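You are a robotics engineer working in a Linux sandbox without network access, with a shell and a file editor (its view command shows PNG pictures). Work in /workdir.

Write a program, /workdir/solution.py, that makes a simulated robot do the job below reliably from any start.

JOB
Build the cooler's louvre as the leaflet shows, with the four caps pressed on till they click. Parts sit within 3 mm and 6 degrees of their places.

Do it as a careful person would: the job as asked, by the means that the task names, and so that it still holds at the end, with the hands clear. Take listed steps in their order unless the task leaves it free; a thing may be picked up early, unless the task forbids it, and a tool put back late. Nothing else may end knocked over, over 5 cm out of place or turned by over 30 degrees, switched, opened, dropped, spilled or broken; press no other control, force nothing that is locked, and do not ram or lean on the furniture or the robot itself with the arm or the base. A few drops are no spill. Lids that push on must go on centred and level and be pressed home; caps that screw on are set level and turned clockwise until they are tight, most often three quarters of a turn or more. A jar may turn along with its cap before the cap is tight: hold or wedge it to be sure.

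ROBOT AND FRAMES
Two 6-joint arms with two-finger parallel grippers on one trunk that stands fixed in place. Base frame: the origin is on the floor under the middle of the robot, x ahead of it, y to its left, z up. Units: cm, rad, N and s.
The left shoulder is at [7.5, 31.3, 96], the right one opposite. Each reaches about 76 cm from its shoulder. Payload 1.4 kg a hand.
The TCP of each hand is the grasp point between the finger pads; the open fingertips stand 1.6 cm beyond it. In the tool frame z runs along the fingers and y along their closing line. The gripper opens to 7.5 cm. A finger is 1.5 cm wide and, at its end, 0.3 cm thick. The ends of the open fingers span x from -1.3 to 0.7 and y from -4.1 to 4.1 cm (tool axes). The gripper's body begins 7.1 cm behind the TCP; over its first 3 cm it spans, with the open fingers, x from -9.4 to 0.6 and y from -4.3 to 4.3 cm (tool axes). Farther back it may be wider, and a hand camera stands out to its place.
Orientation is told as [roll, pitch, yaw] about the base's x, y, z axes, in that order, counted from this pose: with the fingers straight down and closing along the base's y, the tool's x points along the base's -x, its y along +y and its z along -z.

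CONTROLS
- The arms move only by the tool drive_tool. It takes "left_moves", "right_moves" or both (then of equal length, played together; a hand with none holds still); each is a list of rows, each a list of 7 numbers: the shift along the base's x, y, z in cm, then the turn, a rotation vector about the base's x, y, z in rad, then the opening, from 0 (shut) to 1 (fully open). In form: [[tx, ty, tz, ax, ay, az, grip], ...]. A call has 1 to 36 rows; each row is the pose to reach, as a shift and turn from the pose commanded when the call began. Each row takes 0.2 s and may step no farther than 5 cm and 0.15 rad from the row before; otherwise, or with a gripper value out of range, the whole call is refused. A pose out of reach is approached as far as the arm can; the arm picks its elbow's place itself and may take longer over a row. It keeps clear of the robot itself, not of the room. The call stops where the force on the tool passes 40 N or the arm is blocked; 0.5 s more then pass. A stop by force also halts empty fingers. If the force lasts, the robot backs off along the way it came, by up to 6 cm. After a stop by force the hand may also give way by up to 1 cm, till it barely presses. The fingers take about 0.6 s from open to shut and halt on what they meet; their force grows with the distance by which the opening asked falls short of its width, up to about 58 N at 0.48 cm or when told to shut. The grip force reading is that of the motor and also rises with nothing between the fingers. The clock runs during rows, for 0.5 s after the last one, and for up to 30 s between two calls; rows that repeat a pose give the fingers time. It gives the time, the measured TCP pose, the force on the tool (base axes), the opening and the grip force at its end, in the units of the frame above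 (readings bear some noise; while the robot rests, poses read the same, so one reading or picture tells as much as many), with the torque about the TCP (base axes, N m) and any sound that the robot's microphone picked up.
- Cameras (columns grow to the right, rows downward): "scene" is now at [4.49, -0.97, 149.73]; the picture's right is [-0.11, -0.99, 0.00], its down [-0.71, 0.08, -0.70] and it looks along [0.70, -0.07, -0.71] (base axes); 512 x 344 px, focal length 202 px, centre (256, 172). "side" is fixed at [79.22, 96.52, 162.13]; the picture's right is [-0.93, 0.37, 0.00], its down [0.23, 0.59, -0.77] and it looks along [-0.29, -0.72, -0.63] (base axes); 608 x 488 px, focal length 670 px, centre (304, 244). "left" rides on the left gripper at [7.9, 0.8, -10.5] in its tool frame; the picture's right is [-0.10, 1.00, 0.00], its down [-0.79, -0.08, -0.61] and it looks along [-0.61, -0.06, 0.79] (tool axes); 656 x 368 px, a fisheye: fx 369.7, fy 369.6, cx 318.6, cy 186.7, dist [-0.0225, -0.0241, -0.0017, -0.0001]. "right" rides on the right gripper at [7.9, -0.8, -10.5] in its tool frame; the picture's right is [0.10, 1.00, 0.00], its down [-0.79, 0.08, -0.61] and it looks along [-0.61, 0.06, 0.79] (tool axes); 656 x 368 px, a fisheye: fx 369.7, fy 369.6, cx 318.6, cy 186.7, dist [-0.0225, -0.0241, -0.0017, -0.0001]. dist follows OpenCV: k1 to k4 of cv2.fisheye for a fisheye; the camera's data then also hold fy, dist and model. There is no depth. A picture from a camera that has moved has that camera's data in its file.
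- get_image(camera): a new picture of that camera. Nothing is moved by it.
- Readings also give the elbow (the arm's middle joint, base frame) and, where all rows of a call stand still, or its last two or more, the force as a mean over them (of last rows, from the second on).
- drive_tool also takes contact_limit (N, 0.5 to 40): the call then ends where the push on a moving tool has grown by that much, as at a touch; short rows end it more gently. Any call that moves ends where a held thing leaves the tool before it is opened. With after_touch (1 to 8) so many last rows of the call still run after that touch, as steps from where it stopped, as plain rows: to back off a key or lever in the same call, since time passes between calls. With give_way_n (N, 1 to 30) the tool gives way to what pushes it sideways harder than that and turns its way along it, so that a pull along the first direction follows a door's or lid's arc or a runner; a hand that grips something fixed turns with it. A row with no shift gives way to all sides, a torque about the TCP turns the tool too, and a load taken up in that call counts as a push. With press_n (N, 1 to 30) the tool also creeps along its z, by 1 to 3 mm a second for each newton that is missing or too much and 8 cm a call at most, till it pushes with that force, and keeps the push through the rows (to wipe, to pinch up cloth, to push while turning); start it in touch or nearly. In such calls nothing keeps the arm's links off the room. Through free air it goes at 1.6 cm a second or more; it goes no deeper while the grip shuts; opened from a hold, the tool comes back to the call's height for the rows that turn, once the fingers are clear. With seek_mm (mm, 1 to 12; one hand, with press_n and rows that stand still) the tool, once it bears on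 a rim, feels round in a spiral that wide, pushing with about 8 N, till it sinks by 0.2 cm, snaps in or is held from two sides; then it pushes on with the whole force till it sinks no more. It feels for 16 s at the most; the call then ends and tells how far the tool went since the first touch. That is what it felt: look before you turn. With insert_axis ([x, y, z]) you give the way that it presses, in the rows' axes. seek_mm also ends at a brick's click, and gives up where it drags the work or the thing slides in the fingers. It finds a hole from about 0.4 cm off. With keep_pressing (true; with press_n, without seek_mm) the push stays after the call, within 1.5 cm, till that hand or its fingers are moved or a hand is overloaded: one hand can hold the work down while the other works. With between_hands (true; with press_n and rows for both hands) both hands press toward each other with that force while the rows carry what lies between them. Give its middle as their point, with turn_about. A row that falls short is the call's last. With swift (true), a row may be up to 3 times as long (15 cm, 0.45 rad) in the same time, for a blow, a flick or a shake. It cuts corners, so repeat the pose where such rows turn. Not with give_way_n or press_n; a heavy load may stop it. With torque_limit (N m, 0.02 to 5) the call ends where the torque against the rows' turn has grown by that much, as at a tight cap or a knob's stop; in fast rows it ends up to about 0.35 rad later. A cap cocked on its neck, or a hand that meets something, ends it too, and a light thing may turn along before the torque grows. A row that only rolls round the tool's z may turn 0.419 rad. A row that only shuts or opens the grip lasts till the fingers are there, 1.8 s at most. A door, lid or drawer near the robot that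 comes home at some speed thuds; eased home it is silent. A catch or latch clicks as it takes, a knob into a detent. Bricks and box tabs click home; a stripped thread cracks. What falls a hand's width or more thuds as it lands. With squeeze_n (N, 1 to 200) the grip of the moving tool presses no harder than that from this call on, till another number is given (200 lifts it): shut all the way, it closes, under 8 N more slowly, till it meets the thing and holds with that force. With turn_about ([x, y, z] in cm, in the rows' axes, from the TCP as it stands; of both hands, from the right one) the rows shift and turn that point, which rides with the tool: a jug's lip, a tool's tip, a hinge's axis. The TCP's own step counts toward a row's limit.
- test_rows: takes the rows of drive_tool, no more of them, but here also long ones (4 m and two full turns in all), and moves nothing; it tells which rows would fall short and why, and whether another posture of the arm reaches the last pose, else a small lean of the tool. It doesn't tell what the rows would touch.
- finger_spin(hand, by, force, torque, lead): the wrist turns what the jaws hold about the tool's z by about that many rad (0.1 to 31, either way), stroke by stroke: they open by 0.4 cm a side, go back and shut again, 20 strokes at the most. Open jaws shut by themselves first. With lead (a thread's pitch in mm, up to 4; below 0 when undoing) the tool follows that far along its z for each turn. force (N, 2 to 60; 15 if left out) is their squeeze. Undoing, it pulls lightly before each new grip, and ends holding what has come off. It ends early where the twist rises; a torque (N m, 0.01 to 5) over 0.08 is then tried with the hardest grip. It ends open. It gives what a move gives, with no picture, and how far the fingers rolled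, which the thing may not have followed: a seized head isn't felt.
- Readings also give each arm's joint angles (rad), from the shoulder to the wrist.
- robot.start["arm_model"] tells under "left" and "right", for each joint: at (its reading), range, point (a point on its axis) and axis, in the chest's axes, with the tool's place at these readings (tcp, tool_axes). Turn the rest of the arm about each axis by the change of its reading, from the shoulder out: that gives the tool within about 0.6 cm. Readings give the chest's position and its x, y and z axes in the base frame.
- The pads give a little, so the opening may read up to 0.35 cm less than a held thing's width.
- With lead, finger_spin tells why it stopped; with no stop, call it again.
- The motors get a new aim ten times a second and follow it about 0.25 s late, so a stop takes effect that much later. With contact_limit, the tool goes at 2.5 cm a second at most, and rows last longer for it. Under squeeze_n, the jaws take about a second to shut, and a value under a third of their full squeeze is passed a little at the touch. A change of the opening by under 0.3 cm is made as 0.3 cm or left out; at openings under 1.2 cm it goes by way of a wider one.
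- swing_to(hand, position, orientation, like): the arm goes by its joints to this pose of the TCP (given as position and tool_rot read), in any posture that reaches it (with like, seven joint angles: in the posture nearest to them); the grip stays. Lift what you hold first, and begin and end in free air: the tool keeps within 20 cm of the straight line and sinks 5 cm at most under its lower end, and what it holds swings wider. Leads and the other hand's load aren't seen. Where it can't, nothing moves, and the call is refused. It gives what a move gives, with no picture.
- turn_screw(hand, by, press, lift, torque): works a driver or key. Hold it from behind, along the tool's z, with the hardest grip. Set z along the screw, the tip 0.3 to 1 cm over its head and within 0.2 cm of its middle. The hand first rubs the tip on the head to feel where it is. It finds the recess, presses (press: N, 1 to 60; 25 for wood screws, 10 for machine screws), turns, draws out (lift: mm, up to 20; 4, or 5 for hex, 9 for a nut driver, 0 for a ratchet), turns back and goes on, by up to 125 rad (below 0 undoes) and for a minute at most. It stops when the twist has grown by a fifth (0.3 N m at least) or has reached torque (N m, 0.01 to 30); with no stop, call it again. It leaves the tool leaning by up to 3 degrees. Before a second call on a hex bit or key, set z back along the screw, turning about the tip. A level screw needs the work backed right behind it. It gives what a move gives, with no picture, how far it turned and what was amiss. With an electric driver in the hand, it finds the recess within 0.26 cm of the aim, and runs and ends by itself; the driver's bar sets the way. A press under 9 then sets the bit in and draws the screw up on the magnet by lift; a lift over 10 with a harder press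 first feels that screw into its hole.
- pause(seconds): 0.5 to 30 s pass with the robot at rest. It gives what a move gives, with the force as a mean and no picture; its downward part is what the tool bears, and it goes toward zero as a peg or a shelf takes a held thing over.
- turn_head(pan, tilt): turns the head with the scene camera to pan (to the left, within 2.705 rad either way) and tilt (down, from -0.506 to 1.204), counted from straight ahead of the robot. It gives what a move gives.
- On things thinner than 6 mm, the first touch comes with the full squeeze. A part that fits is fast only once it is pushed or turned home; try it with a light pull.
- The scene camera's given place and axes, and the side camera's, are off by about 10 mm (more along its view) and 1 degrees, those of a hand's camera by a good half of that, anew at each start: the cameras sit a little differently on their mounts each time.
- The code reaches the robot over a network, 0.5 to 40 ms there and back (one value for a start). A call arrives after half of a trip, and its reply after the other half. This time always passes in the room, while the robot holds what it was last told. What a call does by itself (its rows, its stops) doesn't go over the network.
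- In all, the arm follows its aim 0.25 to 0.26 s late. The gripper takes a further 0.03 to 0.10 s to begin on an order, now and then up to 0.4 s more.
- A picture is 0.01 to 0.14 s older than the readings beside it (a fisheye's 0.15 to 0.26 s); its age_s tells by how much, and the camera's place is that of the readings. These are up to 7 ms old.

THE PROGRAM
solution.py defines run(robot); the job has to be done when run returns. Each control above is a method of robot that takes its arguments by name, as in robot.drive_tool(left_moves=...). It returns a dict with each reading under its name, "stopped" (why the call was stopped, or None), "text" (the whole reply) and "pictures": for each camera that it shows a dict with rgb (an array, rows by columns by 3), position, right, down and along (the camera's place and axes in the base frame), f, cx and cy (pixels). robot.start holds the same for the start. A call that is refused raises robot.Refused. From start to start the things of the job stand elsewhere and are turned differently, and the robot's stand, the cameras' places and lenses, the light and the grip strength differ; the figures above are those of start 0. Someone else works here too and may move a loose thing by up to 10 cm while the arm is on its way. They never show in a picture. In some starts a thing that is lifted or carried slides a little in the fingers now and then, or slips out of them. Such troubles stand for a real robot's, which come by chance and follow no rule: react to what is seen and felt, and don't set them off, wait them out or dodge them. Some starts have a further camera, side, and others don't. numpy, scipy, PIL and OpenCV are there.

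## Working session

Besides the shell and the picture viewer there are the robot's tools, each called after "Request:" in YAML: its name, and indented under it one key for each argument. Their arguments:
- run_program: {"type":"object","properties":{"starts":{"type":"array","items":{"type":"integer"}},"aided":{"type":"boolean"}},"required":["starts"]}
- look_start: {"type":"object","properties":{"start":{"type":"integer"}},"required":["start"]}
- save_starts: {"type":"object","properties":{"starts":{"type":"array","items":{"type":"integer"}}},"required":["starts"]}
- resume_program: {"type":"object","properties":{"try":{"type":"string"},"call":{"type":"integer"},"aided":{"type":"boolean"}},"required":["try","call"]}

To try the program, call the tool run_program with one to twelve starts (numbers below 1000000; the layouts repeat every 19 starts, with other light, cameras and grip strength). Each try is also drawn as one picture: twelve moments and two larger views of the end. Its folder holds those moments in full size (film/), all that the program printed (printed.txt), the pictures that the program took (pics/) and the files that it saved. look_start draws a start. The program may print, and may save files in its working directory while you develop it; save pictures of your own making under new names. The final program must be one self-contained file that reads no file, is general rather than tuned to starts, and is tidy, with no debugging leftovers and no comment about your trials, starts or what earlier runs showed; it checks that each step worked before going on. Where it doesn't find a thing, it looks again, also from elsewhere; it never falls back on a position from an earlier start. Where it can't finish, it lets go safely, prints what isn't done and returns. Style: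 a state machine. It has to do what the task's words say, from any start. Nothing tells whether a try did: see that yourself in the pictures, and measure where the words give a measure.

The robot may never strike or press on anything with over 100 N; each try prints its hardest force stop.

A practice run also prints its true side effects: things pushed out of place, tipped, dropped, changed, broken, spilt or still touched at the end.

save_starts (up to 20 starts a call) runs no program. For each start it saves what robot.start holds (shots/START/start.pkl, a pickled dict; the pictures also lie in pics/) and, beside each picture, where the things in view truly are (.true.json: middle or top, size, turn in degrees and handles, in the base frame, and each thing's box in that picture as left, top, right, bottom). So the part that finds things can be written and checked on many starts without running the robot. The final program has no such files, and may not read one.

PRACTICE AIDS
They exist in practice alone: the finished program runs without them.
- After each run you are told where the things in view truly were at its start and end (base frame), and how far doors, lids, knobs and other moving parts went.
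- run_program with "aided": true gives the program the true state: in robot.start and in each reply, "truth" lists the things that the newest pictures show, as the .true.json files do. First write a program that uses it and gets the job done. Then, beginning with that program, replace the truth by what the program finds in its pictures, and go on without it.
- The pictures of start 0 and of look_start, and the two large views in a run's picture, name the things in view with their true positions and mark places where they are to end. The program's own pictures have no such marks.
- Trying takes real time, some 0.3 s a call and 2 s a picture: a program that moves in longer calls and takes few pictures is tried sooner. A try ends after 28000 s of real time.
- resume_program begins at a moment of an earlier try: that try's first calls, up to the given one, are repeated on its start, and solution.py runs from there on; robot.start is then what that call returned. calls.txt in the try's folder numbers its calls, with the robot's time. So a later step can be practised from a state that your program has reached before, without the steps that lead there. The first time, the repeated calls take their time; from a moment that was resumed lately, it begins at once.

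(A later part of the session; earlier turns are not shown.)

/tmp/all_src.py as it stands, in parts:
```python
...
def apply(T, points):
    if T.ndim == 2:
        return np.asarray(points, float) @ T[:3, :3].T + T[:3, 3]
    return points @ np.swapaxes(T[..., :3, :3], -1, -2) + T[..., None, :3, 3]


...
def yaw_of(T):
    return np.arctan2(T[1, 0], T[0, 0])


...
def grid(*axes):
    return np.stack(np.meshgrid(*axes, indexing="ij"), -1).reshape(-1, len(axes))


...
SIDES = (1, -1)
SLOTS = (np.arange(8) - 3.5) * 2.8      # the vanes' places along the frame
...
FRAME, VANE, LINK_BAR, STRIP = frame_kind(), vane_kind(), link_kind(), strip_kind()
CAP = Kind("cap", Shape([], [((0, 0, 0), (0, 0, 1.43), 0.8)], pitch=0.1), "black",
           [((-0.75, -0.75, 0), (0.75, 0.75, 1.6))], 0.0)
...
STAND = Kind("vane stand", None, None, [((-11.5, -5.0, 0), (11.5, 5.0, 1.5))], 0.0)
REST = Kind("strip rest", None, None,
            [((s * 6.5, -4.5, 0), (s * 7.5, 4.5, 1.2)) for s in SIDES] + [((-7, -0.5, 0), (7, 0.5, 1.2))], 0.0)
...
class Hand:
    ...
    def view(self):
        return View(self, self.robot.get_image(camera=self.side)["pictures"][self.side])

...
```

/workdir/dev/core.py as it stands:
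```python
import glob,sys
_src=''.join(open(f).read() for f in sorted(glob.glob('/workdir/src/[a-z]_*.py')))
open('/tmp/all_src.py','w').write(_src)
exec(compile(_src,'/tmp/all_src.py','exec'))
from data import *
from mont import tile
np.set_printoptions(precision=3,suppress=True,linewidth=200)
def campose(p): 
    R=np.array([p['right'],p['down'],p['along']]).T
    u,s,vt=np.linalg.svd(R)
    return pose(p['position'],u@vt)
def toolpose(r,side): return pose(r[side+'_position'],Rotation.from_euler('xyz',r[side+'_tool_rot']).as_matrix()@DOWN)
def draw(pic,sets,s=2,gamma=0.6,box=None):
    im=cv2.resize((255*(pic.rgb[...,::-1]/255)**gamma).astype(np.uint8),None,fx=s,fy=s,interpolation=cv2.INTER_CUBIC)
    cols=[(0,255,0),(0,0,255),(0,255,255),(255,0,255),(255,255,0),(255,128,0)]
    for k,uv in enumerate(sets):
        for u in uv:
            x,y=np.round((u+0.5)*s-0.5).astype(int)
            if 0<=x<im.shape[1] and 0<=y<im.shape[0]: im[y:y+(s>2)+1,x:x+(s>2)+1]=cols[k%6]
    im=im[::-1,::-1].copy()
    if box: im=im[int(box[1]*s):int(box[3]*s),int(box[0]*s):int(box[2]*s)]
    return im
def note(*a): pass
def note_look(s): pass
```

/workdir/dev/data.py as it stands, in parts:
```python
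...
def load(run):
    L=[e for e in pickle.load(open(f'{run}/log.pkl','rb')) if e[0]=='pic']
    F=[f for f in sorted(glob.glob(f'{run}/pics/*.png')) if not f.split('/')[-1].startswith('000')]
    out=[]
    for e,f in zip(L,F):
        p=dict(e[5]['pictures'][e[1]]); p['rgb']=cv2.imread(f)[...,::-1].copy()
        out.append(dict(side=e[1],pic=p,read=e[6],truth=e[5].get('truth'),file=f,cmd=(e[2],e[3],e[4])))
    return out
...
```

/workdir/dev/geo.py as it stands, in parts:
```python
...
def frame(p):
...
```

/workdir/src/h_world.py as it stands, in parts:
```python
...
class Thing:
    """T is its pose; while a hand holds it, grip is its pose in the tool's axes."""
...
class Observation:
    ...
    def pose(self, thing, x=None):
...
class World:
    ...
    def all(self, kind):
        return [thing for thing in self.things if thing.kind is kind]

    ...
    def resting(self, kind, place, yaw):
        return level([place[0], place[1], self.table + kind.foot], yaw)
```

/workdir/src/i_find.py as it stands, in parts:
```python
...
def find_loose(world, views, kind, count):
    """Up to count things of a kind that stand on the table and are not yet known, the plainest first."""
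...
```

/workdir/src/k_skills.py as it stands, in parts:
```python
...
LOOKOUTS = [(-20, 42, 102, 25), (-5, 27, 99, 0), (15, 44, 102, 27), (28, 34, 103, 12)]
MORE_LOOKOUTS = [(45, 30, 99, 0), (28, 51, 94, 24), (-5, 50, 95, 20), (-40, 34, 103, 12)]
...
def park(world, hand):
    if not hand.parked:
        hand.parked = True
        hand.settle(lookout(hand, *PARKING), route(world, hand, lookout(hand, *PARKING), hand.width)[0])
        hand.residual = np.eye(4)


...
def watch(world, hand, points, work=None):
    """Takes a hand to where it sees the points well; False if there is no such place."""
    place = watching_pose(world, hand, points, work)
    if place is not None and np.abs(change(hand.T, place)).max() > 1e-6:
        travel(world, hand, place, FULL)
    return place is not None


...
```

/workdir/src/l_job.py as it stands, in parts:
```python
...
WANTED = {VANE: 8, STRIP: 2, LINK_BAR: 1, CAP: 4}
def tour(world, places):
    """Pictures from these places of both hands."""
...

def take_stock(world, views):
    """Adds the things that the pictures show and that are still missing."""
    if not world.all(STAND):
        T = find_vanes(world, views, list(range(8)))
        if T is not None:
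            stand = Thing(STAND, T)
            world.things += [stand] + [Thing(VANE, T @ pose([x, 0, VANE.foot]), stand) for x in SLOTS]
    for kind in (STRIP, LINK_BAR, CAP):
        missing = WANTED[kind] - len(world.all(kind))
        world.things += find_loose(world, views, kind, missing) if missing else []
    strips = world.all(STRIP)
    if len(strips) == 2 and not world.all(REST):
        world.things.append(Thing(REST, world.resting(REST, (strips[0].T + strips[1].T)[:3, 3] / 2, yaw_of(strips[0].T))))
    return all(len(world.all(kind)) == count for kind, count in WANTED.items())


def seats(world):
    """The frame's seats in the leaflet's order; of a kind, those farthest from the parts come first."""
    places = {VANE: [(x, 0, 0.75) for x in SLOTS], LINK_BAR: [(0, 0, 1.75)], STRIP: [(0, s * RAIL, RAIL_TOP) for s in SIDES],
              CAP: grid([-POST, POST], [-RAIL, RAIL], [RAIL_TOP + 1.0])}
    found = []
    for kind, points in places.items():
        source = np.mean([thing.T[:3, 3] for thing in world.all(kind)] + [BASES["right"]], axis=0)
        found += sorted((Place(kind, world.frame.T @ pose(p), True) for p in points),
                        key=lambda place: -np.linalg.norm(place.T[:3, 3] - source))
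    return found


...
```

```bash
cd /workdir; cat src/j_plan.py src/j_sweep.py
```

```text
# ---------------------------------------------------------------- keeping clear

def finger_points():
    depths = np.r_[np.arange(1.6, -2.6, -0.5), -3.5, -4.7, -6.0]
    backs, thicks = (np.interp(-depths, -FINGER[:, 0], FINGER[:, k]) for k in (1, 2))
    return np.vstack([grid(np.linspace(back, FRONT, int((FRONT - back) / 0.7) + 2), [0, thick], [z])
                      for z, back, thick in zip(depths, backs, thicks)])


FINGER_POINTS = finger_points()
BODY_BALLS = np.vstack([grid(np.linspace(-8.6, -0.2, 5), np.linspace(-3.5, 3.5, 5), [-7.9, -9.4], [1.0]),
                        grid([-9.3, 0.5], [-4.2, 4.2], [-7.2], [0.2]), grid([-4.4], [0], [-12, -15, -18], [4.0]),
                        [(2.0, 0, -12.5, 1.5), (4.8, 0.4, -12.5, 1.5), (8.4, 0.8, -12.6, 1.85), (7.9, 0.8, -10.6, 1.0)]])
PARKING = (-25, 27, 99, 0)
FAR = 4.0                               # distances beyond this are all alike
EASY, HARD = 2.5, 4.0                   # costs of a grip


def hand_balls(hand, width, loaded=False):
    """Balls (middle and radius, in the tool's axes) that make up a hand, and its load."""
    points = [(FINGER_POINTS + EY * width / 2) * [1, s, 1] for s in SIDES]
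    if loaded and hand.load:
        points.append(apply(hand.load.grip, hand.load.kind.skin))
    body = BODY_BALLS * [1, 1 if hand.side == "left" else -1, 1, 1]
    return np.vstack([body, np.pad(np.vstack(points), ((0, 0), (0, 1)))])


def clearance(world, tools, balls, skip=(), sunk=0.0):
    """For each pose of the tool, the least distance from its balls to the table (as if sunk) and what stands on it."""
    points, radii = apply(tools, balls[:, :3]), balls[:, 3]
    apart = np.minimum(points[..., 2] - world.table + sunk, world.bench.off_leaflet(points, world.table))
    for thing in world.things:
        if not thing.hand and thing not in skip:
            local, hull = apply(inv(thing.T), points), thing.kind.hull
            near = np.maximum(hull[0] - local, local - hull[-1]).max(-1) - radii < FAR
            if near.any():
                apart[near] = np.minimum(apart[near], thing.kind.distance(local[near]))
    return np.minimum((apart - radii).min(-1), FAR)


def arm_balls(hand, joints, width):
    """Middles and radii of balls along a whole arm, for each row of joints."""
    balls = hand_balls(hand, width, True)
    balls = np.vstack([balls[:len(BODY_BALLS)], balls[len(BODY_BALLS)::5]])
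    bones = hand.model.bones(hand.side, joints)
    along = np.concatenate([np.linspace(bones[:, k], bones[:, k + 1], n, axis=1) for k, n in enumerate((5, 7, 3))], 1)
    return np.concatenate([along, apply(hand.pose_at(joints), balls[:, :3])], 1), np.r_[np.full(15, 4.5), balls[:, 3]]


def arms_apart(hand, joints, width, other, other_joints):
    """For each row of joints, the distance to the other arm in any of its postures."""
    points, radii = arm_balls(hand, joints, width)
    others, other_radii = arm_balls(other, np.atleast_2d(other_joints), other.width)
    gaps = cdist(points.reshape(-1, 3), others.reshape(-1, 3)) - np.tile(other_radii, len(others))
    return (gaps.min(1).reshape(len(joints), -1) - radii).min(1)


def lookout(hand, heading, radius, height, tilt):
    """A pose by its heading (positive toward the other arm), radius, height and outward tilt."""
    rot = about(2, heading * DEG * (1 if hand.side == "right" else -1))
    T = pose(BASES[hand.side] * [1, 1, 0] + rot @ [radius, 0, height], rot @ about(1, -tilt * DEG) @ DOWN)
    return hand.pose_at(inverse(hand.side, T)[0])


def route(world, hand, T, width):
    """Joint stations by which a hand gets to T with the most room, and by how much that room falls short."""
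    def raised(T, rise, back):
        inward = unit((BASES[hand.side] - T[:3, 3]) * [1, 1, 0])
        return np.clip(hand.joints_for(shifted(T, rise * EZ + back * inward))[0], LOWEST + [0, 0, 0.3, 0.1, 0.1, 0.1], HIGHEST - 0.1)

    other, balls = world.other(hand), hand_balls(hand, width, True)
    start, goal = hand.T, hand.joints_for(T)[0]
    detours = [[]] + [[raised(end, rise, back) for end in ends]
                      for rise, back in ((4, 0), (8, 1), (13, 3), (8, 10), (16, 12)) for ends in ([T], [start], [start, T])]
    aside = hand.joints_for(lookout(hand, *PARKING))[0]
    detours += [[aside], [raised(start, 8, 10), aside, raised(T, 8, 10)]]
    best = -np.inf, []
    for via in detours:
        stations = np.array([hand.joints, *via, goal])
        joints = np.vstack([np.linspace(a, b, int(np.abs(b - a) @ [22, 22, 14, 9, 9, 6]) + 2) for a, b in zip(stations, stations[1:])])
        tools = hand.pose_at(joints)
        room = np.minimum(clearance(world, tools, balls), arms_apart(hand, joints, width, other, other.joints) - 3.5)
        wanted = [room[k] - 0.3 + 0.25 * np.linalg.norm(tools[:, :3, 3] - tools[k, :3, 3], axis=1) for k in (0, -1)]
        spare = (room - np.minimum(np.minimum(*wanted), 2.5)).min()
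        if spare > best[0] + 0.05:
            best = spare, via
        if spare >= 0:
            break
    return best[1], -best[0]


# ---------------------------------------------------------------- grips

class Grip:
    """A way to hold a thing: T is the tool's pose in its axes, with the fingers' lowest point at `tip`.

    width: the width held; opening: the opening on the way there; release: how high over its seat it is let go;
    way: the tool's shift, in its own axes, for each cm that it rises from the grip, at a slant from the vertical;
    dip: how much lower it aims as the fingers shut."""

    def __init__(self, tip, yaw, lean, tilt, width, opening, cost, release=0.0, slant=0.0, dip=0.0):
        rot = about(1, -tilt * DEG) @ DOWN
        ends = np.array([(FRONT, 0, 1.6), (-0.6, 0, 1.6), (-1.3, 0, 1.3)]) @ rot.T
        place = [-(rot @ [tilt / 85, 0, 1.6])[0], 0, -ends[:, 2].min()]
        self.T = pose(tip, about(2, yaw * DEG) @ about(0, lean * DEG)) @ pose(place, rot)
        self.width, self.opening, self.cost = width, opening, cost
        self.release, self.lean, self.dip = release, lean, dip
        self.way = self.T[:3, :3].T @ about(2, yaw * DEG) @ [0, -np.tan(slant * DEG), 1]


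def turns(count):
    return np.array([level((0, 0, 0), 2 * np.pi * k / count) for k in range(count)])


def leaning_cap_grip(lean, tilt):
    """For a cap at the end of the arm's reach: one fingertip on the table beside it, the other high on its wall."""
    sin, cos = np.sin(abs(lean) * DEG), np.cos(lean * DEG)
    opening = 1.95 * cos + 1.4 * sin + 0.35
    tip = (0.12, -np.sign(lean) * (1.15 - opening / 2 * cos), 0.22 + opening / 2 * sin)
    return Grip(tip, 0, lean, tilt, 1.6, opening, 3 + (lean / 10) ** 2, dip=0.55)


class Handling:
    """How a kind of thing is held and set in.

    alike: the turns that leave it the same; above: how high over a grip the fingertips are free of it;
    entry: how high over its seat it is lined up; drop: how far it comes straight down to there;
    marks: its points that have to meet the seat, within the tolerance."""

    def __init__(self, grips, alike, above, entry, drop, marks, tolerance):
        self.grips, self.alike, self.above, self.entry, self.drop = grips, alike, above, entry, drop
        self.marks, self.tolerance = np.array(marks, float), tolerance


HANDLING = {
    VANE: Handling([Grip((0, -back, 1.5), 90, 0, tilt, 0.3, 2.0, abs(tilt - 25) / 25 + abs(back - 2.6) / 2)
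                    for back in (2.6, 3.6) for tilt in range(5, 51, 5)],
                   turns(2), 2.6, 2.7, 1.5, [(0, s * 6.6, 0) for s in SIDES], 0.06),
    LINK_BAR: Handling([Grip((0, 0.2, 2.8), 90, 0, tilt, 1.9, 3.6, abs(tilt - 25) / 25) for tilt in range(5, 51, 5)],
                       turns(2), 2.4, 1.1, 2.6, [(s * 9.8, 0, 0) for s in SIDES], 0.04),
    STRIP: Handling([Grip((x, 0, 0.25), 0, 0, tilt, 1.4, 3.0, abs(tilt) / 40 + abs(x) / 4, 0.5)
                     for x in span(5.6, 1.4) for tilt in range(-30, 31, 10)] +
                    [Grip((x, np.sign(lean) * 0.32, 0.05), 0, lean, tilt, 1.72, 3.0, 1 + abs(tilt) / 40 + abs(x) / 4, 1.1, lean * 0.7)
                     for x in span(5.6, 1.4) for lean in (35, -35) for tilt in range(-30, 31, 10)],
                    turns(2), 2.0, 2.5, 1.0, [(s * POST, 0, 0) for s in SIDES], 0.04),
    CAP: Handling([Grip((0, 0, 0.45 + tilt / 250), 0, 0, tilt, 1.6, 3.2, abs(tilt - 20) / 25, 0.6)
                   for tilt in (*range(0, 50, 5), 48, 51, 54)] +
                  [leaning_cap_grip(s * lean, tilt) for s in SIDES for lean in (10, 20) for tilt in range(42, 61, 2)],
                  turns(72), 1.8, 1.5, 1.0, [(0, 0, 0)], 0.035)}


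class Place:
    """Where a thing can be set down: one of the frame's seats, or a spot to leave it for a while."""

    def __init__(self, kind, T, seat=False):
        self.kind, self.T, self.seat = kind, T, seat


def stances(world, hand, kind, T, grips, skip, putting=None):
    """For each grip of a thing at T, to be taken or put there: the cost (inf where it can't be had) and its best turn."""
    alike = HANDLING[kind].alike
    costs = np.full((len(grips), len(alike)), np.inf)
    for grip, cost in zip(grips, costs):
        seating = putting is not None and putting.seat
        if kind is CAP and grip.lean and seating:
            continue
        tools = shifted(T @ alike @ grip.T, seating * grip.release * EZ)
        joints, room = hand.joints_for(tools)
        room = np.minimum(room, hand.joints_for(shifted(tools, 5 * EZ))[1] + 0.3)
        reaching = 2 * ramp(room, 3.0, 0.4) ** 2 + 4 * ramp(room, 0.7, 0.15) + 0.3 * (joints[:, 4:] ** 2).sum(1)
        able = np.nonzero(room > 0.15)[0]
        able = able[::len(able) // 20 + 1]
        if len(able):
            balls = hand_balls(hand, grip.opening if putting is None else grip.width + 0.9)
            free = np.minimum(*(clearance(world, shifted(tools[able], rise * EZ), balls, skip) for rise in (0, 1.5)))
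            cost[able] = np.where(free > 0.1, reaching[able] + 2 * ramp(free, 1.0, 0.1) ** 2, np.inf)
    return costs.min(1), alike[costs.argmin(1)]


class Move:
    """A hand takes a thing, turned by `taken` to suit the arm, with a grip, and carries it to a place."""

    def __init__(self, cost, hand, thing, grip, taken, place, sweeps=False):
        self.cost, self.hand, self.thing, self.grip, self.taken, self.place = cost, hand, thing, grip, taken, place
        self.sweeps, self.origin = sweeps, None


class Planner:
    """Finds the cheapest way to bring one of some things to a place, at once or by way of a spot."""

    def __init__(self, world, shunned):
        self.world, self.shunned, self.known = world, shunned, {}

    def stances(self, hand, what, putting=False):
        """`what` is a thing or a place."""
        key = hand, what, putting
            grips = HANDLING[what.kind].grips
            self.known[key] = stances(self.world, hand, what.kind, what.T, grips, [what], what if putting else None)

    def costs(self, hand, kind):
        return np.array([grip.cost + 1.5 * self.shunned.count((hand, grip)) for grip in HANDLING[kind].grips])

    def direct(self, thing, place):
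        grips, moves = HANDLING[thing.kind].grips, []
        for hand in self.world.hands:
            taking, taken = self.stances(hand, thing)
            if np.isfinite(taking).any():
                costs = taking + self.stances(hand, place, True)[0] + self.costs(hand, thing.kind)
                n = np.argmin(costs)
                moves.append(Move(costs[n], hand, thing, grips[n], taken[n], place))
        return cheapest(moves)

    def by_way_of(self, things, spots, place):
        """The first of two moves."""
        moves = []
        for spot in spots:
            first = cheapest([self.direct(thing, spot) for thing in things])
            second = first and self.direct(spot, place)
            if second:
                first.cost += second.cost + 2
                moves.append(first)
        return cheapest(moves)

    def sweeping(self, cap):
        """A move that takes a loose strip, to sweep a cap with, and puts it back."""
        grips, ways, moves = HANDLING[STRIP].grips, lanes(self.world, cap), []
        for strip in self.world.all(STRIP):
            for hand in self.world.hands * (not strip.seated):
                taking, taken = self.stances(hand, strip)
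                stroke = best_stroke(self.world, hand, strip, cap, ways, np.array([grip.T for grip in grips]), taking + self.costs(hand, STRIP))
                if stroke:
                    moves.append(Move(stroke.cost, hand, strip, grips[stroke.hold], taken[stroke.hold], Place(STRIP, strip.T), True))
                    moves[-1].stroke = stroke  #D
        return cheapest(moves)


def cheapest(moves):
    return min((move for move in moves if move and np.isfinite(move.cost)), key=lambda move: move.cost, default=None)


def elbow_room(world, kind, T, skip=()):
    """How far a thing at T would stand from the table's edge and from all else."""
    points = apply(T, kind.skin)
    if kind is CAP:
        points = T[:3, 3] + 0.8 * (turns(16)[:, :3, 0] + EZ / 2)
    return min(on_map(world.bench.inside, points).min(), on_map(world.bench.leaflet, points).min(),
               *(t.kind.distance(apply(inv(t.T), points)).min() for t in world.things if not t.hand and t not in skip))


def table_spots(world, kind, most=14):
    """Free places on the table between the arms, the roomiest first and well apart."""
    rooms = {}
    for x, y, yaw in grid(np.arange(32, 62, 1.5), span(36, 2), [0] if kind is CAP else np.arange(4) * np.pi / 4):
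        T = world.resting(kind, (x, y), yaw)
        room = elbow_room(world, kind, T)
        if room > 2.0:
            rooms[Place(kind, T)] = min(room, 5.0) - abs(y) / 15 - abs(x - 44) / 15
    spots = []
    for spot in sorted(rooms, key=rooms.get, reverse=True):
        if len(spots) < most and all(np.linalg.norm(step_of(inv(spot.T) @ s.T) * [1, 1, 1, 6, 6, 6]) > 3.5 for s in spots):
            spots.append(spot)
    return spots


# ---------------------------------------------------------------- where to watch from

WATCH_TURNS = np.array([about(2, yaw * DEG) @ about(1, -tilt * DEG) @ about(2, roll * DEG) @ DOWN
                        for yaw, tilt, roll in grid(span(120, 15), np.arange(-20, 71, 10), span(90, 30))])
WATCH_BEARING = unit(np.array([-0.42, 0.0, 1.0]))       # in the tool's axes, between the picture's edge and the fingers


def sharpness(lines, axis, ends):
    """What cameras tell of a thing's place, by their lines of sight: much across its axis, less (ends) along it."""
    across = unit(np.cross(lines, axis))
    along = np.cross(unit(lines), across)
    outer = across[..., None] * across[..., None, :] + ends * along[..., None] * along[..., None, :]
    return outer / (lines ** 2).sum(-1)[..., None, None]


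def behind_frame(world, hand, tool, thing):
    """Whether the frame hides much of a thing from a hand's camera, with the tool at that pose."""
    back = inv(world.frame.T)
    eye = apply(back @ tool, hand.mount[:3, 3])
    return FRAME.shape.hides(eye, apply(back @ thing.T, thing.kind.shape.core), 0.1).mean() > 0.3


def watching_pose(world, hand, points, work=None):
    """A pose from which a hand's camera sees the points well. If the other hand is to carry its load
    through the poses `work`: across that hand's line of sight, and clear of it."""
    middle, other = points.mean(0), world.other(hand)
    worker = work is not None and other
    busy = worker.joints_for(work)[0] if worker else other.joints
    tools = np.vstack([poses(middle - WATCH_TURNS @ (hand.mount[:3, 3] + distance * WATCH_BEARING), WATCH_TURNS)
                       for distance in (21, 25, 30, 36, 45, 55)] + [hand.T[None]])
    joints, room = hand.joints_for(tools)
    eyes = apply(tools, hand.mount[None, :3, 3])[:, 0]
    worth = ramp(unit(eyes - middle)[:, 2], 0.15, 0.4) * np.exp(-0.1 * (joints[:, 4:] ** 2).sum(1)) * (room > 1.0)
    hiding = [(FRAME.shape, world.frame.T)]
    if worker:
        axis = (work[0] @ worker.load.grip)[:3, :3] @ worker.load.kind.axis
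        told = sharpness(middle - eyes, axis, 0.4) + sharpness(middle - apply(work[0], worker.mount[:3, 3]), axis, 0.04)
        worth /= np.sqrt(np.diagonal(np.linalg.inv(told + 1e-7 * np.eye(3)), axis1=1, axis2=2) @ [1, 1, 0.3])
        hiding += [(shape, work[0] @ pose(EY * s * worker.width / 2)) for s, shape in zip(SIDES, FINGER_SHAPES)]
        hiding += [(CARRIAGE_SHAPE, work[0]), (BODY_SHAPE, work[0])]
    else:
        worth /= np.linalg.norm(middle - eyes, axis=1)
    worth[-1] *= 1.15
    best, found, balls = 0.0, None, hand_balls(hand, FULL)
    for n in np.argsort(-worth)[:900]:
        if worth[n] <= best:
            break
        seen = apply(inv(tools[n] @ hand.mount), points)
        free = hand.first_view.free(hand.first_view.picture.project(seen)) & (seen[:, 2] > 1)
        free &= (world.bench.off_leaflet(np.linspace(eyes[n], points, 20, endpoint=False), world.table) > 0).all(0)
        for shape, place in hiding:
            free &= ~shape.hides(apply(inv(place), eyes[n]), apply(inv(place), points), 0.0)
        if worth[n] * free.mean() ** 1.5 > best and clearance(world, tools[n:n + 1], balls)[0] > 3 \
                and arms_apart(hand, joints[n:n + 1], FULL, other, busy)[0] > 8 and route(world, hand, tools[n], FULL)[1] < 0.3:
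            best, found = worth[n] * free.mean() ** 1.5, tools[n]
    return found


# ---------------------------------------------------------------- sweeping a cap to where it can be taken

RUN_IN, SKIM = 1.8, 0.35                # how far behind the cap a stroke begins, and how high over the table it goes


def plough(heading, slope, roll):
    """The pose of a sloping strip whose low end touches a cap at the origin to push it along x, and the width that pushes."""
    rot = about(2, heading * DEG) @ about(1, slope * DEG) @ about(0, roll * DEG)
    edges = grid(np.arange(13, 8, -0.1), [-0.7, 0.7], [0, 1]) @ rot.T
    floor = edges[:, 2].min() - SKIM
    low = edges[edges[:, 2] < floor + 1.5]
    return pose((-0.8 - low[:, 0].max(), -low[:, 1].mean(), -floor), rot), np.ptp(low[:, 1])


PLOUGHS, PLOUGH_WIDTHS = map(np.array, zip(*(
    (T @ end, width) for angles in (*grid([90, -90], [20, 30, 45, 60, 75], range(0, 360, 90)), *grid([0], [20, 35, 50, 70], [0, 180]))
    for T, width in [plough(*angles)] for end in turns(2))))
STRIP_BALLS = grid(span(13, 0.5), [-0.7, 0.7], [0, 1], [0])


def taking_cost(world, cap, T):
    """How hard it is for the better hand to take a cap that stands at T."""
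    grips = [grip for grip in HANDLING[CAP].grips if not grip.lean][3::2]
    return min((stances(world, hand, CAP, T, grips, [cap])[0] + [grip.cost for grip in grips]).min() for hand in world.hands)


def lanes(world, cap):
    """Straight free ways along which a cap gets to a better place: cost, start (with x along the way) and length."""
    found, wanted = [], min(elbow_room(world, CAP, cap.T, [cap]) - 0.15, 1.0)
    for heading in yaw_of(world.frame.T) + np.arange(24) * 15 * DEG:
        start, ways = level(cap.T[:3, 3], heading), []
        for length in np.arange(1.5, 20, 1.5):
            T = shifted(cap.T, length * start[:3, 0])
            if elbow_room(world, CAP, T, [cap]) < wanted or ways and min(ways)[0] < 1.3 + length / 10:
                break
            ways += [(taking_cost(world, cap, T) + length / 10, length)] * int(length > 2)
        found += [(cost, start, length) for cost, length in sorted(ways)[:2] if cost - length / 10 < EASY + 1]
    return sorted(found, key=lambda lane: lane[0])


class Stroke:
    """A strip, in the pose `plough` on a lane, pushes a cap along it by `length`; `hold` numbers the grip."""

    def __init__(self, cost, cap, lane, length, plough, hold):
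        self.cost, self.cap, self.lane, self.length, self.plough, self.hold = cost, cap, lane, length, plough, hold


def best_stroke(world, hand, strip, cap, lanes, holds, costs):
    """The best stroke along one of the lanes, with the tool at one of the poses `holds` in the strip's axes."""
    best, able, balls = None, np.nonzero(np.isfinite(costs))[0], hand_balls(hand, 1.7)
    for cost, lane, length in lanes * bool(len(able)):
        steps = np.linspace(-RUN_IN, length, int(length / 1.5) + 3)
        strips = np.array([lane @ pose(step * EX) for step in steps])[:, None] @ PLOUGHS
        free = clearance(world, strips, STRIP_BALLS, [strip, cap], FAR).min(0)
        tools = strips[:, :, None] @ holds[able]
        joints, room = hand.joints_for(np.array([shifted(tools[k], rise * EZ) for k in (0, -1) for rise in (0, LIFT)]))
        total = (3 * ramp(room, 4.0, 1.0) ** 2 + 0.3 * (joints[..., 4:] ** 2).sum(-1)).max(0) + cost + costs[able]
        total += np.linalg.norm(tools[0, ..., :3, 3] - cap.T[:3, 3], axis=-1) / 12
        total += (3 / PLOUGH_WIDTHS + 3 * ramp(free, 1.5, 0.3) ** 2)[:, None]
        total[(room.min(0) < 1.0) | (free < 0.3)[:, None]] = np.inf
        for n, k in np.transpose(np.unravel_index(np.argsort(total, axis=None)[:25], total.shape)):
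            if total[n, k] >= (best.cost if best else np.inf):
                break
            apart = clearance(world, tools[:, n, k], balls, [strip]).min()
            if apart > 0.8:
                best = cheapest([best, Stroke(total[n, k] + 3 * ramp(apart, 2.5, 0.8) ** 2, cap, lane, length, PLOUGHS[n], able[k])])
    return best
```

```bash
cd /workdir; cat dev/rec.py dev/dry.py dev/dry2.py dev/brief.py dev/sub.py dev/t29.py dev/par.sh; ls runs; ls keep; df -h . | tail -1
```

```text
# ======== development harness
import pickle as _pk, time as _time, traceback as _tb, os as _os
np.set_printoptions(precision=2, suppress=True, linewidth=200)
_LOG = []; _NOTES = []; _SNAPS = {}
def note(*a):
    _NOTES.append(f'[{len(_LOG)-1}] '+' '.join(f'{x:.2f}' if isinstance(x,(float,np.floating)) else str(x) for x in a))
def _lq(seen,v):
    q=[seen.seen(t,[v]) for t in seen.landmarks[1:]]; n=sum(c for a,c in q)
    return f'{sum(a*c for a,c in q)/max(n,1):.2f}/{n}'
def note_look(seen):
    F=seen.world.frame; W=seen.world
    _SNAPS[len(_LOG)-1]=dict(hands=[dict(mount=h.mount,residual=h.residual,joints=h.joints,width=h.width,lag=h.lag) for h in W.hands],model=W.hands[0].model.x.copy(),
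        things=[(t.kind.name,t._T,t.hand and t.hand.side,t.grip,t in W.things,t.seated) for t in seen.shown+[t for t in W.things if t not in seen.shown]],
        loose=[(seen.shown.index(t),seen.sigma.reshape(-1,6)[len(seen.views)+k]) for k,t in enumerate(seen.loose)],views=[v.hand.side for v in seen.views],x=seen.x)
    note('  look',*[f"{v.hand.side[0]}:F{seen.seen(F,[v])[0]:.2f}/{seen.seen(F,[v])[1]} L{_lq(seen,v)}"+''.join(f" t{seen.seen(t,[v])[0]:.2f}/{seen.seen(t,[v])[1]}" for t in seen.loose) for v in seen.views],*[f'c{seen.colour(t):.2f}' for t in seen.loose],'x',seen.x.reshape(-1,6)[:,:3].ravel())
    ims=[]
    for v in seen.views:
        im=cv2.resize((255*(v.picture.rgb[...,::-1]/255)**.7).astype(np.uint8),None,fx=2,fy=2,interpolation=cv2.INTER_CUBIC)
        for x in seen.fit.sights:
            if x.used and x.picture is v.picture:
                for u in x.pixels(x.outline(seen.fit.sights,900)[0]):
                    a,b=np.round(u*2+.5).astype(int); im[b:b+1,a:a+2]=(0,255,0) if x.key[1] is F else (0,0,255)
        ims.append(im[::-1,::-1])
    cv2.imwrite(f'look{len(_LOG)-1:04d}.jpg',np.vstack(ims),[cv2.IMWRITE_JPEG_QUALITY,85])
def _strip(r): return {k: (v if k != 'pictures' else {c: {a: b for a, b in p.items() if a != 'rgb'} for c, p in v.items()}) for k, v in r.items()}
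class _Rec:
    def __init__(s, robot):
        s._r, s.start, s.Refused = robot, robot.start, robot.Refused
        _LOG.append(('start', {}, _strip(robot.start)))
    def __getattr__(s, name):
        def f(**kw):
            try: r = getattr(s._r, name)(**kw)
            except s.Refused as e:
                _LOG.append((name, kw, {'refused': str(e)})); raise
            _LOG.append((name, kw, _strip(r)))
            for k in r:
                if 'sound' in k and r[k]: note('SOUND',r[k])
            return r
        return f
_run = run
def run(robot):
    t0=_time.process_time()
    try: _run(_Rec(robot))
    except Exception: print(_tb.format_exc()[-700:]); note(_tb.format_exc())
    finally:
        note('cpu',_time.process_time()-t0)
        _pk.dump(_LOG, open('log.pkl', 'wb')); _pk.dump(_SNAPS, open('snaps.pkl', 'wb')); open('notes.txt','w').write('\n'.join(_NOTES)+'\n')
"""the world after a run's survey, by replay (cached in /workdir/keep)"""
from off import *
import os,time
KINDS=(FRAME,VANE,LINK_BAR,STRIP,CAP,STAND,REST,LOUVRE)
class P(pickle.Pickler):
    def persistent_id(s,o): return o.name if isinstance(o,Kind) else None
class U(pickle.Unpickler):
    def persistent_load(s,n): return {k.name:k for k in KINDS}[n]
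class Replay:
    class Refused(Exception): pass
    def __init__(s,run): s.L=calls(f'/workdir/runs/{run}'); s.start=s.L[0][2]; s.n=0
    def call(s,**kw): s.n+=1; return s.L[s.n][2]
    drive_tool=get_image=call
def surveyed(run):
    J=Job(Replay(run)); J.survey(); W=J.world
    for h in W.hands: h.robot=h.reply=None; h.first_view.picture._responses={}; h.first_view.picture._likeness={}
    with open(f"/workdir/keep/L{int(run.split('start')[1])%19}.pkl",'wb') as f: P(f).dump(W)
    return W
def layout(k): return U(open(f'/workdir/keep/L{k}.pkl','rb')).load()
def job(W):
    J=Job.__new__(Job); J.world=W; J.shunned=[]; J.seats=seats(W); J.move=None; return J
if __name__=='__main__':
  for a in sys.argv[1:]:
    W=surveyed(a) if 'start' in a else layout(a); t0=time.time(); J=job(W); out=[]
    for k in range(30):
        if J.choose()!=J.take: break
        m=J.move; out.append(f"{m.thing.kind.name[0]}{m.hand.side[0].upper()}{m.cost:.1f}"+(f"/{m.grip.lean}" if m.grip.lean else '')+('' if m.place.seat else f"({m.thing.T[0,3]:.0f},{m.thing.T[1,3]:.0f})>"))
        m.thing.T=m.place.T; m.thing.place=m.place
    print(a,len(W.all(CAP)),*out,'LEFT',len(J.empty_seats()),round(time.time()-t0),flush=True)
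from dry import *
for a in sys.argv[1:]:
    W=surveyed(a) if 'start' in a else layout(a); t0=time.time(); J=job(W); J.strokes=0; out=[]
    for t in W.things: t.misses=0
    if a=='7':
        c=W.all(CAP)[-1]; p=apply(inv(W.frame.T),c.T[:3,3]); p[1]=11.2*np.sign(p[1]); c.T[:3,3]=apply(W.frame.T,p)
    if a=='0': W.all(CAP)[-1].T[:2,3]=(46.9,-13.3)
    import core
    def sw(world,move,s): s.cap.T=shifted(s.cap.T,s.length*s.lane[:3,0]); out.append(f'~{s.cost:.1f}/{s.length}')
    core.sweep=sw
    for k in range(30):
        if J.choose()!=J.take: break
        m=J.move; out.append(f"{m.thing.kind.name[0]}{m.hand.side[0].upper()}{m.cost:.1f}"+(f"/{m.grip.lean}" if m.grip.lean else '')+('' if m.place.seat else f"({m.thing.T[0,3]:.0f},{m.thing.T[1,3]:.0f})>"))
        if m.sweeps:
            m.thing.hand=m.hand; m.thing.grip=inv(m.grip.T)
            while J.sweep()==J.sweep: pass
            m.thing.hand=None
        m.thing.T=m.place.T; m.thing.place=m.place
    print(a,len(W.all(CAP)),*out,'LEFT',len(J.empty_seats()),round(time.time()-t0),flush=True)
"""one line per run: per move  kind hand tries"""
import sys,re,glob
for d in sorted(sum((glob.glob(f'/workdir/runs/{a}*') for a in sys.argv[1:]),[])):
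    try: N=open(d+'/notes.txt').read().split('\n')
    except Exception: print(d[-12:],'no notes'); continue
    out=''; last=''
    for l in N:
        m=re.match(r'\[(\d+)\] +(.*)',l)
        if not m: continue
        n,t=m.groups()
        if t.startswith('MOVE'):
            w=t.split(); lean=w[w.index('lean')+1]
            out+=' '+w[1][0]+('R' if ' right ' in t else 'L')+('' if lean=='0' else lean)+('' if t.endswith('True') else '>')
        elif t.startswith('HELD UP'): out+='^'
        elif t.startswith('IN '): out+='.'
        elif t.startswith('press'): last=t.split()[1]
        elif t.startswith('NO CLICK'): out+='?'
        elif t.startswith('STATE release') and last: out+=last; last=''
        elif t.startswith('TROUBLE'): out+=f'!{n}'
        elif t.startswith('NOT SHOWN'): out+=f'~{n}'
        elif t.startswith('STOP'): out+='S' if not out.endswith('SSS') else ''
        elif t.startswith('route short'): out+='r'
    print(d.split('/')[-1],'L%d'%(int(d.split('start')[1])%19),out,'|',n)
def sub(f,a,b,n=1):
    f='/workdir/'+f; s=open(f).read(); assert s.count(a)>=1,(f,a); open(f,'w').write(s.replace(a,b) if n==0 else s.replace(a,b,n))
def cut(f,a,b,new):
    """replaces from a up to (not including) b"""
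    f='/workdir/'+f; s=open(f).read(); i=s.index(a); j=s.index(b,i+1) if b else len(s); open(f,'w').write(s[:i]+new+s[j:])
from dry import *
import core
ims=[]
for run in sys.argv[1:]:
    kept=[]
    ts=core.take_stock
    def ts2(w,v): kept[:]=v; return ts(w,v)
    core.take_stock=ts2
    J=Job(Replay(run)); J.survey(); W=J.world; core.take_stock=ts
    for c in W.all(CAP):
        print(run,c.T[:2,3],c.note)
    c=W.all(CAP)[-1] if '83' in run else min(W.all(CAP),key=lambda c:abs(c.T[1,3]+4))
    for v in best_views(W,kept,CAP,c.T,3):
        u=v.picture.project(apply(inv(v.camera)@c.T,np.array([0,0,.7]))); im=(255*(v.picture.rgb[...,::-1]/255)**.7).astype(np.uint8).copy()
        cv2.circle(im,tuple(np.round(u).astype(int).tolist()),22,(0,0,255),1); ims.append(im[::-1,::-1].copy())
tile(ims,'/tmp/m.png',3)
#!/bin/bash
# par.sh script "args1" "args2"
export OMP_NUM_THREADS=1 OPENBLAS_NUM_THREADS=1
python3 $1 $2 > /tmp/a.txt 2>&1 & sleep 1; python3 $1 $3 > /tmp/b.txt 2>&1; wait; tail -q -n ${4:-15} /tmp/a.txt /tmp/b.txt
002_start3
003_start3
004_start3
005_start0
005_start1
005_start2
005_start3
005_start4
005_start5
005_start6
005_start7
005_start8
005_start9
006_start10
006_start11
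006_start12
006_start13
006_start14
006_start15
006_start16
006_start17
006_start18
007_start0
008_start0
009_start23
009_start24
009_start26
009_start29
009_start36
010_start0
010_start12
010_start4
011_start0
011_start12
011_start4
012_start0
012_start4
013_start12
013_start3
013_start4
014_start3
014_start4
015_start46
015_start47
015_start50
015_start52
016_start50
016_start57
016_start60
016_start65
016_start66
016_start71
016_start72
016_start73
017_start58
017_start59
017_start61
017_start62
017_start63
017_start64
017_start67
017_start68
017_start70
017_start74
017_start75
018_start58
018_start61
018_start63
018_start64
018_start67
018_start68
018_start74
019_start77
019_start80
019_start82
019_start83
019_start86
019_start87
019_start93
020_start76
020_start78
020_start79
020_start81
020_start85
020_start88
020_start89
020_start94
021_start77
021_start82
021_start83
021_start86
021_start87
021_start89
sol_015.py
sol_016.py
sol_018.py
L0.pkl
L1.pkl
L10.pkl
L11.pkl
L12.pkl
L13.pkl
L17.pkl
L18.pkl
L2.pkl
L3.pkl
L4.pkl
L5.pkl
L6.pkl
L7.pkl
L9.pkl
/dev/vda        252G  3.2G   78G   4% /
```

```bash
cd /workdir; ls shots | head -30; ls shots/0 shots/0/pics; python3 -c "
import json,glob
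f=sorted(glob.glob('shots/0/pics/*side*.true.json')+glob.glob('shots/0/pics/*scene*.true.json'))[-1]
d=json.load(open(f))
for t in (d if isinstance(d,list) else d.get('things',d)): print(str(t)[:220])
"; ls runs/021_start89; cat runs/021_start89/printed.txt; grep -n -B6 -A6 TROUBLE runs/021_start89/notes.txt | cut -c1-200
```

```text
0
1
10
11
12
13
14
15
16
17
18
2
3
4
5
6
7
8
9
shots/0:
pics
start.pkl

shots/0/pics:
000_left.json
000_left.png
000_left.true.json
000_right.json
000_right.png
000_right.true.json
000_scene.json
000_scene.png
000_scene.true.json
000_side.json
000_side.png
000_side.true.json
{'name': 'vane', 'centre': [46.5, 36.9, 76.0], 'size': [0.5, 16.2, 3.4], 'yaw': -62.0, 'tilt': 0, 'foot_top_z': [74.3, 77.7], 'box': [318, 356, 381, 423]}
{'name': 'vane', 'centre': [47.8, 34.4, 76.0], 'size': [0.5, 16.2, 3.4], 'yaw': -62.0, 'tilt': 0, 'foot_top_z': [74.3, 77.7], 'box': [304, 348, 368, 414]}
{'name': 'vane', 'centre': [49.1, 31.9, 76.0], 'size': [0.5, 16.2, 3.4], 'yaw': -62.0, 'tilt': 0, 'foot_top_z': [74.3, 77.7], 'box': [290, 340, 354, 404]}
{'name': 'vane', 'centre': [50.4, 29.5, 76.0], 'size': [0.5, 16.2, 3.4], 'yaw': -62.0, 'tilt': 0, 'foot_top_z': [74.3, 77.7], 'box': [277, 332, 341, 395]}
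{'name': 'vane', 'centre': [51.7, 27.0, 76.0], 'size': [0.5, 16.2, 3.4], 'yaw': -62.0, 'tilt': 0, 'foot_top_z': [74.3, 77.7], 'box': [264, 324, 329, 386]}
{'name': 'vane', 'centre': [53.0, 24.5, 76.0], 'size': [0.5, 16.2, 3.4], 'yaw': -62.0, 'tilt': 0, 'foot_top_z': [74.3, 77.7], 'box': [251, 317, 316, 378]}
{'name': 'vane', 'centre': [54.3, 22.0, 76.0], 'size': [0.5, 16.2, 3.4], 'yaw': -62.0, 'tilt': 0, 'foot_top_z': [74.3, 77.7], 'box': [239, 310, 304, 370]}
{'name': 'vane', 'centre': [55.6, 19.6, 76.0], 'size': [0.5, 16.2, 3.4], 'yaw': -62.0, 'tilt': 0, 'foot_top_z': [74.3, 77.7], 'box': [227, 303, 292, 361]}
{'name': 'link bar', 'centre': [40.4, -37.5, 75.8], 'size': [21.6, 1.2, 4.2], 'yaw': 104.0, 'tilt': 0, 'foot_top_z': [73.7, 77.9], 'box': [218, 137, 270, 183]}
{'name': 'keeper strip', 'centre': [53.1, -31.7, 75.4], 'size': [26.0, 1.4, 1.0], 'yaw': -98.0, 'tilt': 0, 'foot_top_z': [74.9, 75.9], 'box': [189, 150, 209, 214]}
{'name': 'keeper strip', 'centre': [58.5, -32.5, 75.4], 'size': [26.0, 1.4, 1.0], 'yaw': -98.0, 'tilt': 0, 'foot_top_z': [74.9, 75.9], 'box': [167, 152, 184, 219]}
{'name': 'press cap', 'centre': [71.9, -31.8, 74.5], 'size': [1.6, 1.6, 1.6], 'yaw': -5.0, 'tilt': 0, 'foot_top_z': [73.7, 75.3], 'box': [113, 197, 121, 206]}
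{'name': 'press cap', 'centre': [44.6, -13.8, 74.5], 'size': [1.6, 1.6, 1.6], 'yaw': -159.0, 'tilt': 0, 'foot_top_z': [73.7, 75.3], 'box': [255, 214, 263, 224]}
{'name': 'press cap', 'centre': [67.7, -20.5, 74.5], 'size': [1.6, 1.6, 1.6], 'yaw': 95.0, 'tilt': 0, 'foot_top_z': [73.7, 75.3], 'box': [142, 220, 151, 231]}
{'name': 'press cap', 'centre': [64.1, -18.9, 74.5], 'size': [1.6, 1.6, 1.6], 'yaw': 177.0, 'tilt': 0, 'foot_top_z': [73.7, 75.3], 'box': [161, 221, 167, 228]}
{'name': 'strip rest', 'centre': [55.8, -32.1, 74.3], 'size': [15.0, 9.0, 1.2], 'yaw': -98.0, 'tilt': 0, 'foot_top_z': [73.7, 74.9], 'box': [165, 164, 211, 209]}
calls.txt
film
film.png
log.pkl
look0020.jpg
look0022.jpg
look0049.jpg
look0051.jpg
look0059.jpg
look0064.jpg
look0069.jpg
look0077.jpg
look0081.jpg
look0086.jpg
look0089.jpg
look0092.jpg
look0097.jpg
look0101.jpg
look0105.jpg
look0107.jpg
look0111.jpg
look0113.jpg
look0121.jpg
look0123.jpg
look0126.jpg
look0130.jpg
look0134.jpg
notes.txt
pics
printed.txt
snaps.pkl
solution.py
Trying again: the keeper strip slipped out of the fingers.
Not done: 8 x vane, 1 x link bar, 2 x keeper strip, 4 x cap
15-[25] STROKE inf [70.97  4.22] 6.28 107.88 4.50 75.00
16-[26] STOP right stopped in row 4 (right hand): the held thing left the tool; the commanded pose is now the measured one time_s: 77.3
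17-left_position: [30.54, 41.5, 99.16]
18-left_tool_rot: [0.005, -0.003, 0.437]
19-left_wrist_force: [-1.0, 0.0, 0.6]
20-left_torque: [-0.03, -0.02, 
21:[28] TROUBLE the keeper strip slipped out of the fingers
22-[29] STATE search
23-[47] found [8, 2, 1, 4]
24-[47] STATE _c
25-[47] MOVE keeper strip right 7.55 lean 0 tilt -20.00 [ 51.46 -26.5 ] [ 51.46 -26.5 ] False
26-[47] THINGS f[54.76  5.33] v[55.37 35.88] k[ 57.56 -26.67] l[ 43.51 -38.17] c[70.97  4.22] c[38.66 -8.  ] c[38.31  0.22] c[ 61.33 -42.11] s[ 54.87 -26.56] k[ 51.46 -26.5 ]
27-[47] STATE take
```

View /workdir/start0/pics/000_side.png

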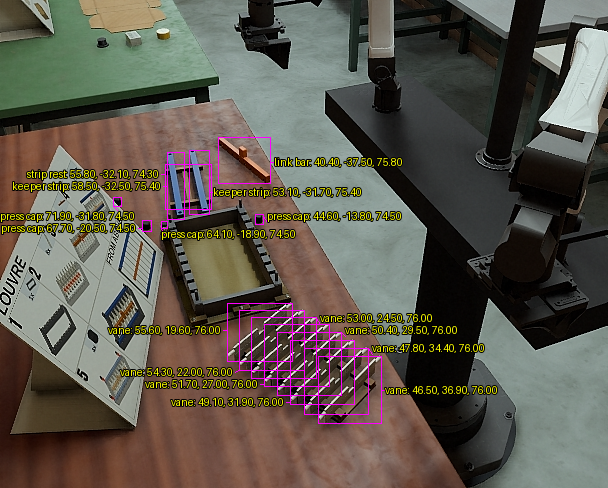

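```bash
cd /workdir/dev; cat > e1.py <<'EOF'
from sub import *
cut('src/l_job.py','def take_stock','def seats','''def peer(world):
    """Pictures of the table just behind the frame, which its far rail hides from the other places."""
    views = []
    for hand in world.hands:
        for side in SIDES:
            points = apply(world.frame.T, grid(side * np.linspace(1, 13, 5), [0], [0.6])) + 11.3 * world.bench.away
            if watch(world, hand, points):
                views.append(hand.view())
        park(world, hand)
    return views


def rounds(world):
    """Pictures of the table, from more and more places."""
    yield tour(world, LOOKOUTS)
    if world.bench:
        yield peer(world)
    yield tour(world, MORE_LOOKOUTS)


def missing(world, kind):
    return WANTED[kind] - len(world.all(kind))


def take_stock(world, views):
    """Adds the things that the pictures show and that are still missing; True if none is missing then."""
    if not world.all(STAND):
        T = find_stand(world, views)
        if T is not None:
            world.things += [Thing(STAND, T)] + [Thing(VANE, T @ pose([x, 0, VANE.foot])) for x in SLOTS]
    for kind in (STRIP, LINK_BAR, CAP):
        world.things += find_loose(world, views, kind, missing(world, kind)) if missing(world, kind) else []
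    strips = world.all(STRIP)
    if len(strips) == 2 and not world.all(REST):
        world.things.append(Thing(REST, world.resting(REST, (strips[0].T + strips[1].T)[:3, 3] / 2, yaw_of(strips[0].T))))
    return not any(missing(world, kind) for kind in WANTED)


''')
EOF
grep -n "place" ../src/k_skills.py | sed -n 1,12p; cat off.py | head -60
```

```text
24:        raise Trouble(f"the {hand.side} hand can't reach its place")
53:    """Takes a hand to where it sees the points well; False if there is no such place."""
54:    place = watching_pose(world, hand, points, work)
55:    if place is not None and np.abs(change(hand.T, place)).max() > 1e-6:
56:        travel(world, hand, place, FULL)
57:    return place is not None
68:        if other is not thing and isinstance(thing.place, Thing) and thing.place in (other, other.place):
108:    thing.place = None
146:    """Carries a held thing over its place, with the other hand watching; gives its goal and the hands that see it."""
147:    hand, thing, place, handling = move.hand, move.thing, move.place, HANDLING[move.thing.kind]
150:    costs, turned = stances(world, hand, thing.kind, place.T, [grip], [], place)
152:        turned = stances(world, hand, thing.kind, place.T, [move.grip], [], place)[1]
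"""offline stand-ins"""
from core import *
class FakeRobot:
    def __init__(s,start): s.start=start
def survey_world(s):
    st=pickle.load(open(f'/workdir/shots/{s}/start.pkl','rb')); W=World(FakeRobot(st)); H=dict(zip(('left','right'),W.hands)); views=[]
    for d in load(survey(s)):
        h=H[d['side']]; h.take(d['read']); views.append(View(h,d['pic']))
    for h in W.hands: h.take(st)
    return W,views
def show(obs,s=1.5,**k):
    ims=[]
    for v in obs.views:
        ims.append(draw(v.picture,[x.pixels(x.outline(obs.fit.sights,1500)[0]) for x in obs.fit.sights if x.used and x.picture is v.picture],s=s,**k))
    return ims
def run_world(run,upto=None):
    L=calls(run); W=World(FakeRobot(L[0][2])); H=dict(zip(('left','right'),W.hands)); views=[]
    for name,kw,r in L[1:upto]:
        if name=='drive_tool':
            for side,h in H.items():
                if side+'_moves' in kw: h.take(r)
        if name=='get_image': views.append(View(H[kw['camera']],r['pictures'][kw['camera']]))
    for h in W.hands: h.take(L[0][2])
    return W,views
def ready(s):
    import os
    f=f'/tmp/r{s}.pkl'
    if os.path.exists(f): return pickle.load(open(f,'rb'))
    if s>18: W,V=run_world(f'../runs/009_start{s}'); V=V[:4]+V[8:12]
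    else: W,V=survey_world(s)
    for h in W.hands: h.calibrate([h.first_view]+[v for v in V if v.hand is h][:2])
    for h in W.hands:
        vs=[v for v in V if v.hand is h]
        for v in vs: v.tool=h.pose_at(v.joints)
        find_frame(W,vs)
    anchor(W,V); anchor(W,V)
    tr=truth(s%19); t=tr['louvre frame'][0]; G=level([*t['centre'][:2],t['foot_top_z'][0]],t['yaw']*DEG)
    if G[:3,0]@W.frame.T[:3,0]<0: G=G@HALF_TURN
    G=G@inv(W.frame.T)
    for v in V: v.picture._responses={}; v.picture._likeness={}
    for h in W.hands: h.first_view=None; h.robot=None; h.reply=None
    W.frame.kind=None; pickle.dump((W,V,G,tr),open(f,'wb'))
    return W,V,G,tr
def get(s):
    W,V,G,tr=ready(s); W.frame.kind=FRAME; return W,V,G,tr
_CALLS={}
def snapshot(run,n):
    """the world, views and loose things at a look of a run"""
    run=f'/workdir/runs/{run}'
    if run not in _CALLS: _CALLS[run]=calls(run),pickle.load(open(run+'/snaps.pkl','rb'))
    L,S=_CALLS[run]; s=S[n]; W=World(FakeRobot(L[0][2])); H=dict(zip(('left','right'),W.hands)); W.hands[0].model.x=s['model'].copy()
    for h,d in zip(W.hands,s['hands']): h.__dict__.update(d)
    K={k.name:k for k in (FRAME,VANE,LINK_BAR,STRIP,CAP,STAND,REST)}; T=[]
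    for name,P,side,grip,known,seated in s['things']:
        t=Thing(K[name],P,Place(K[name],P,True) if seated else None); t.hand=H.get(side); t.grip=grip; T.append(t)
        if t.hand: t.hand.load=t
        if known: W.things.append(t)
    W.frame=W.all(FRAME)[0]
    V=[View(H[side],L[n-len(s['views'])+1+k][2]['pictures'][side]) for k,side in enumerate(s['views'])]
    return W,V,{T[i]:sg for i,sg in s['loose']}
```

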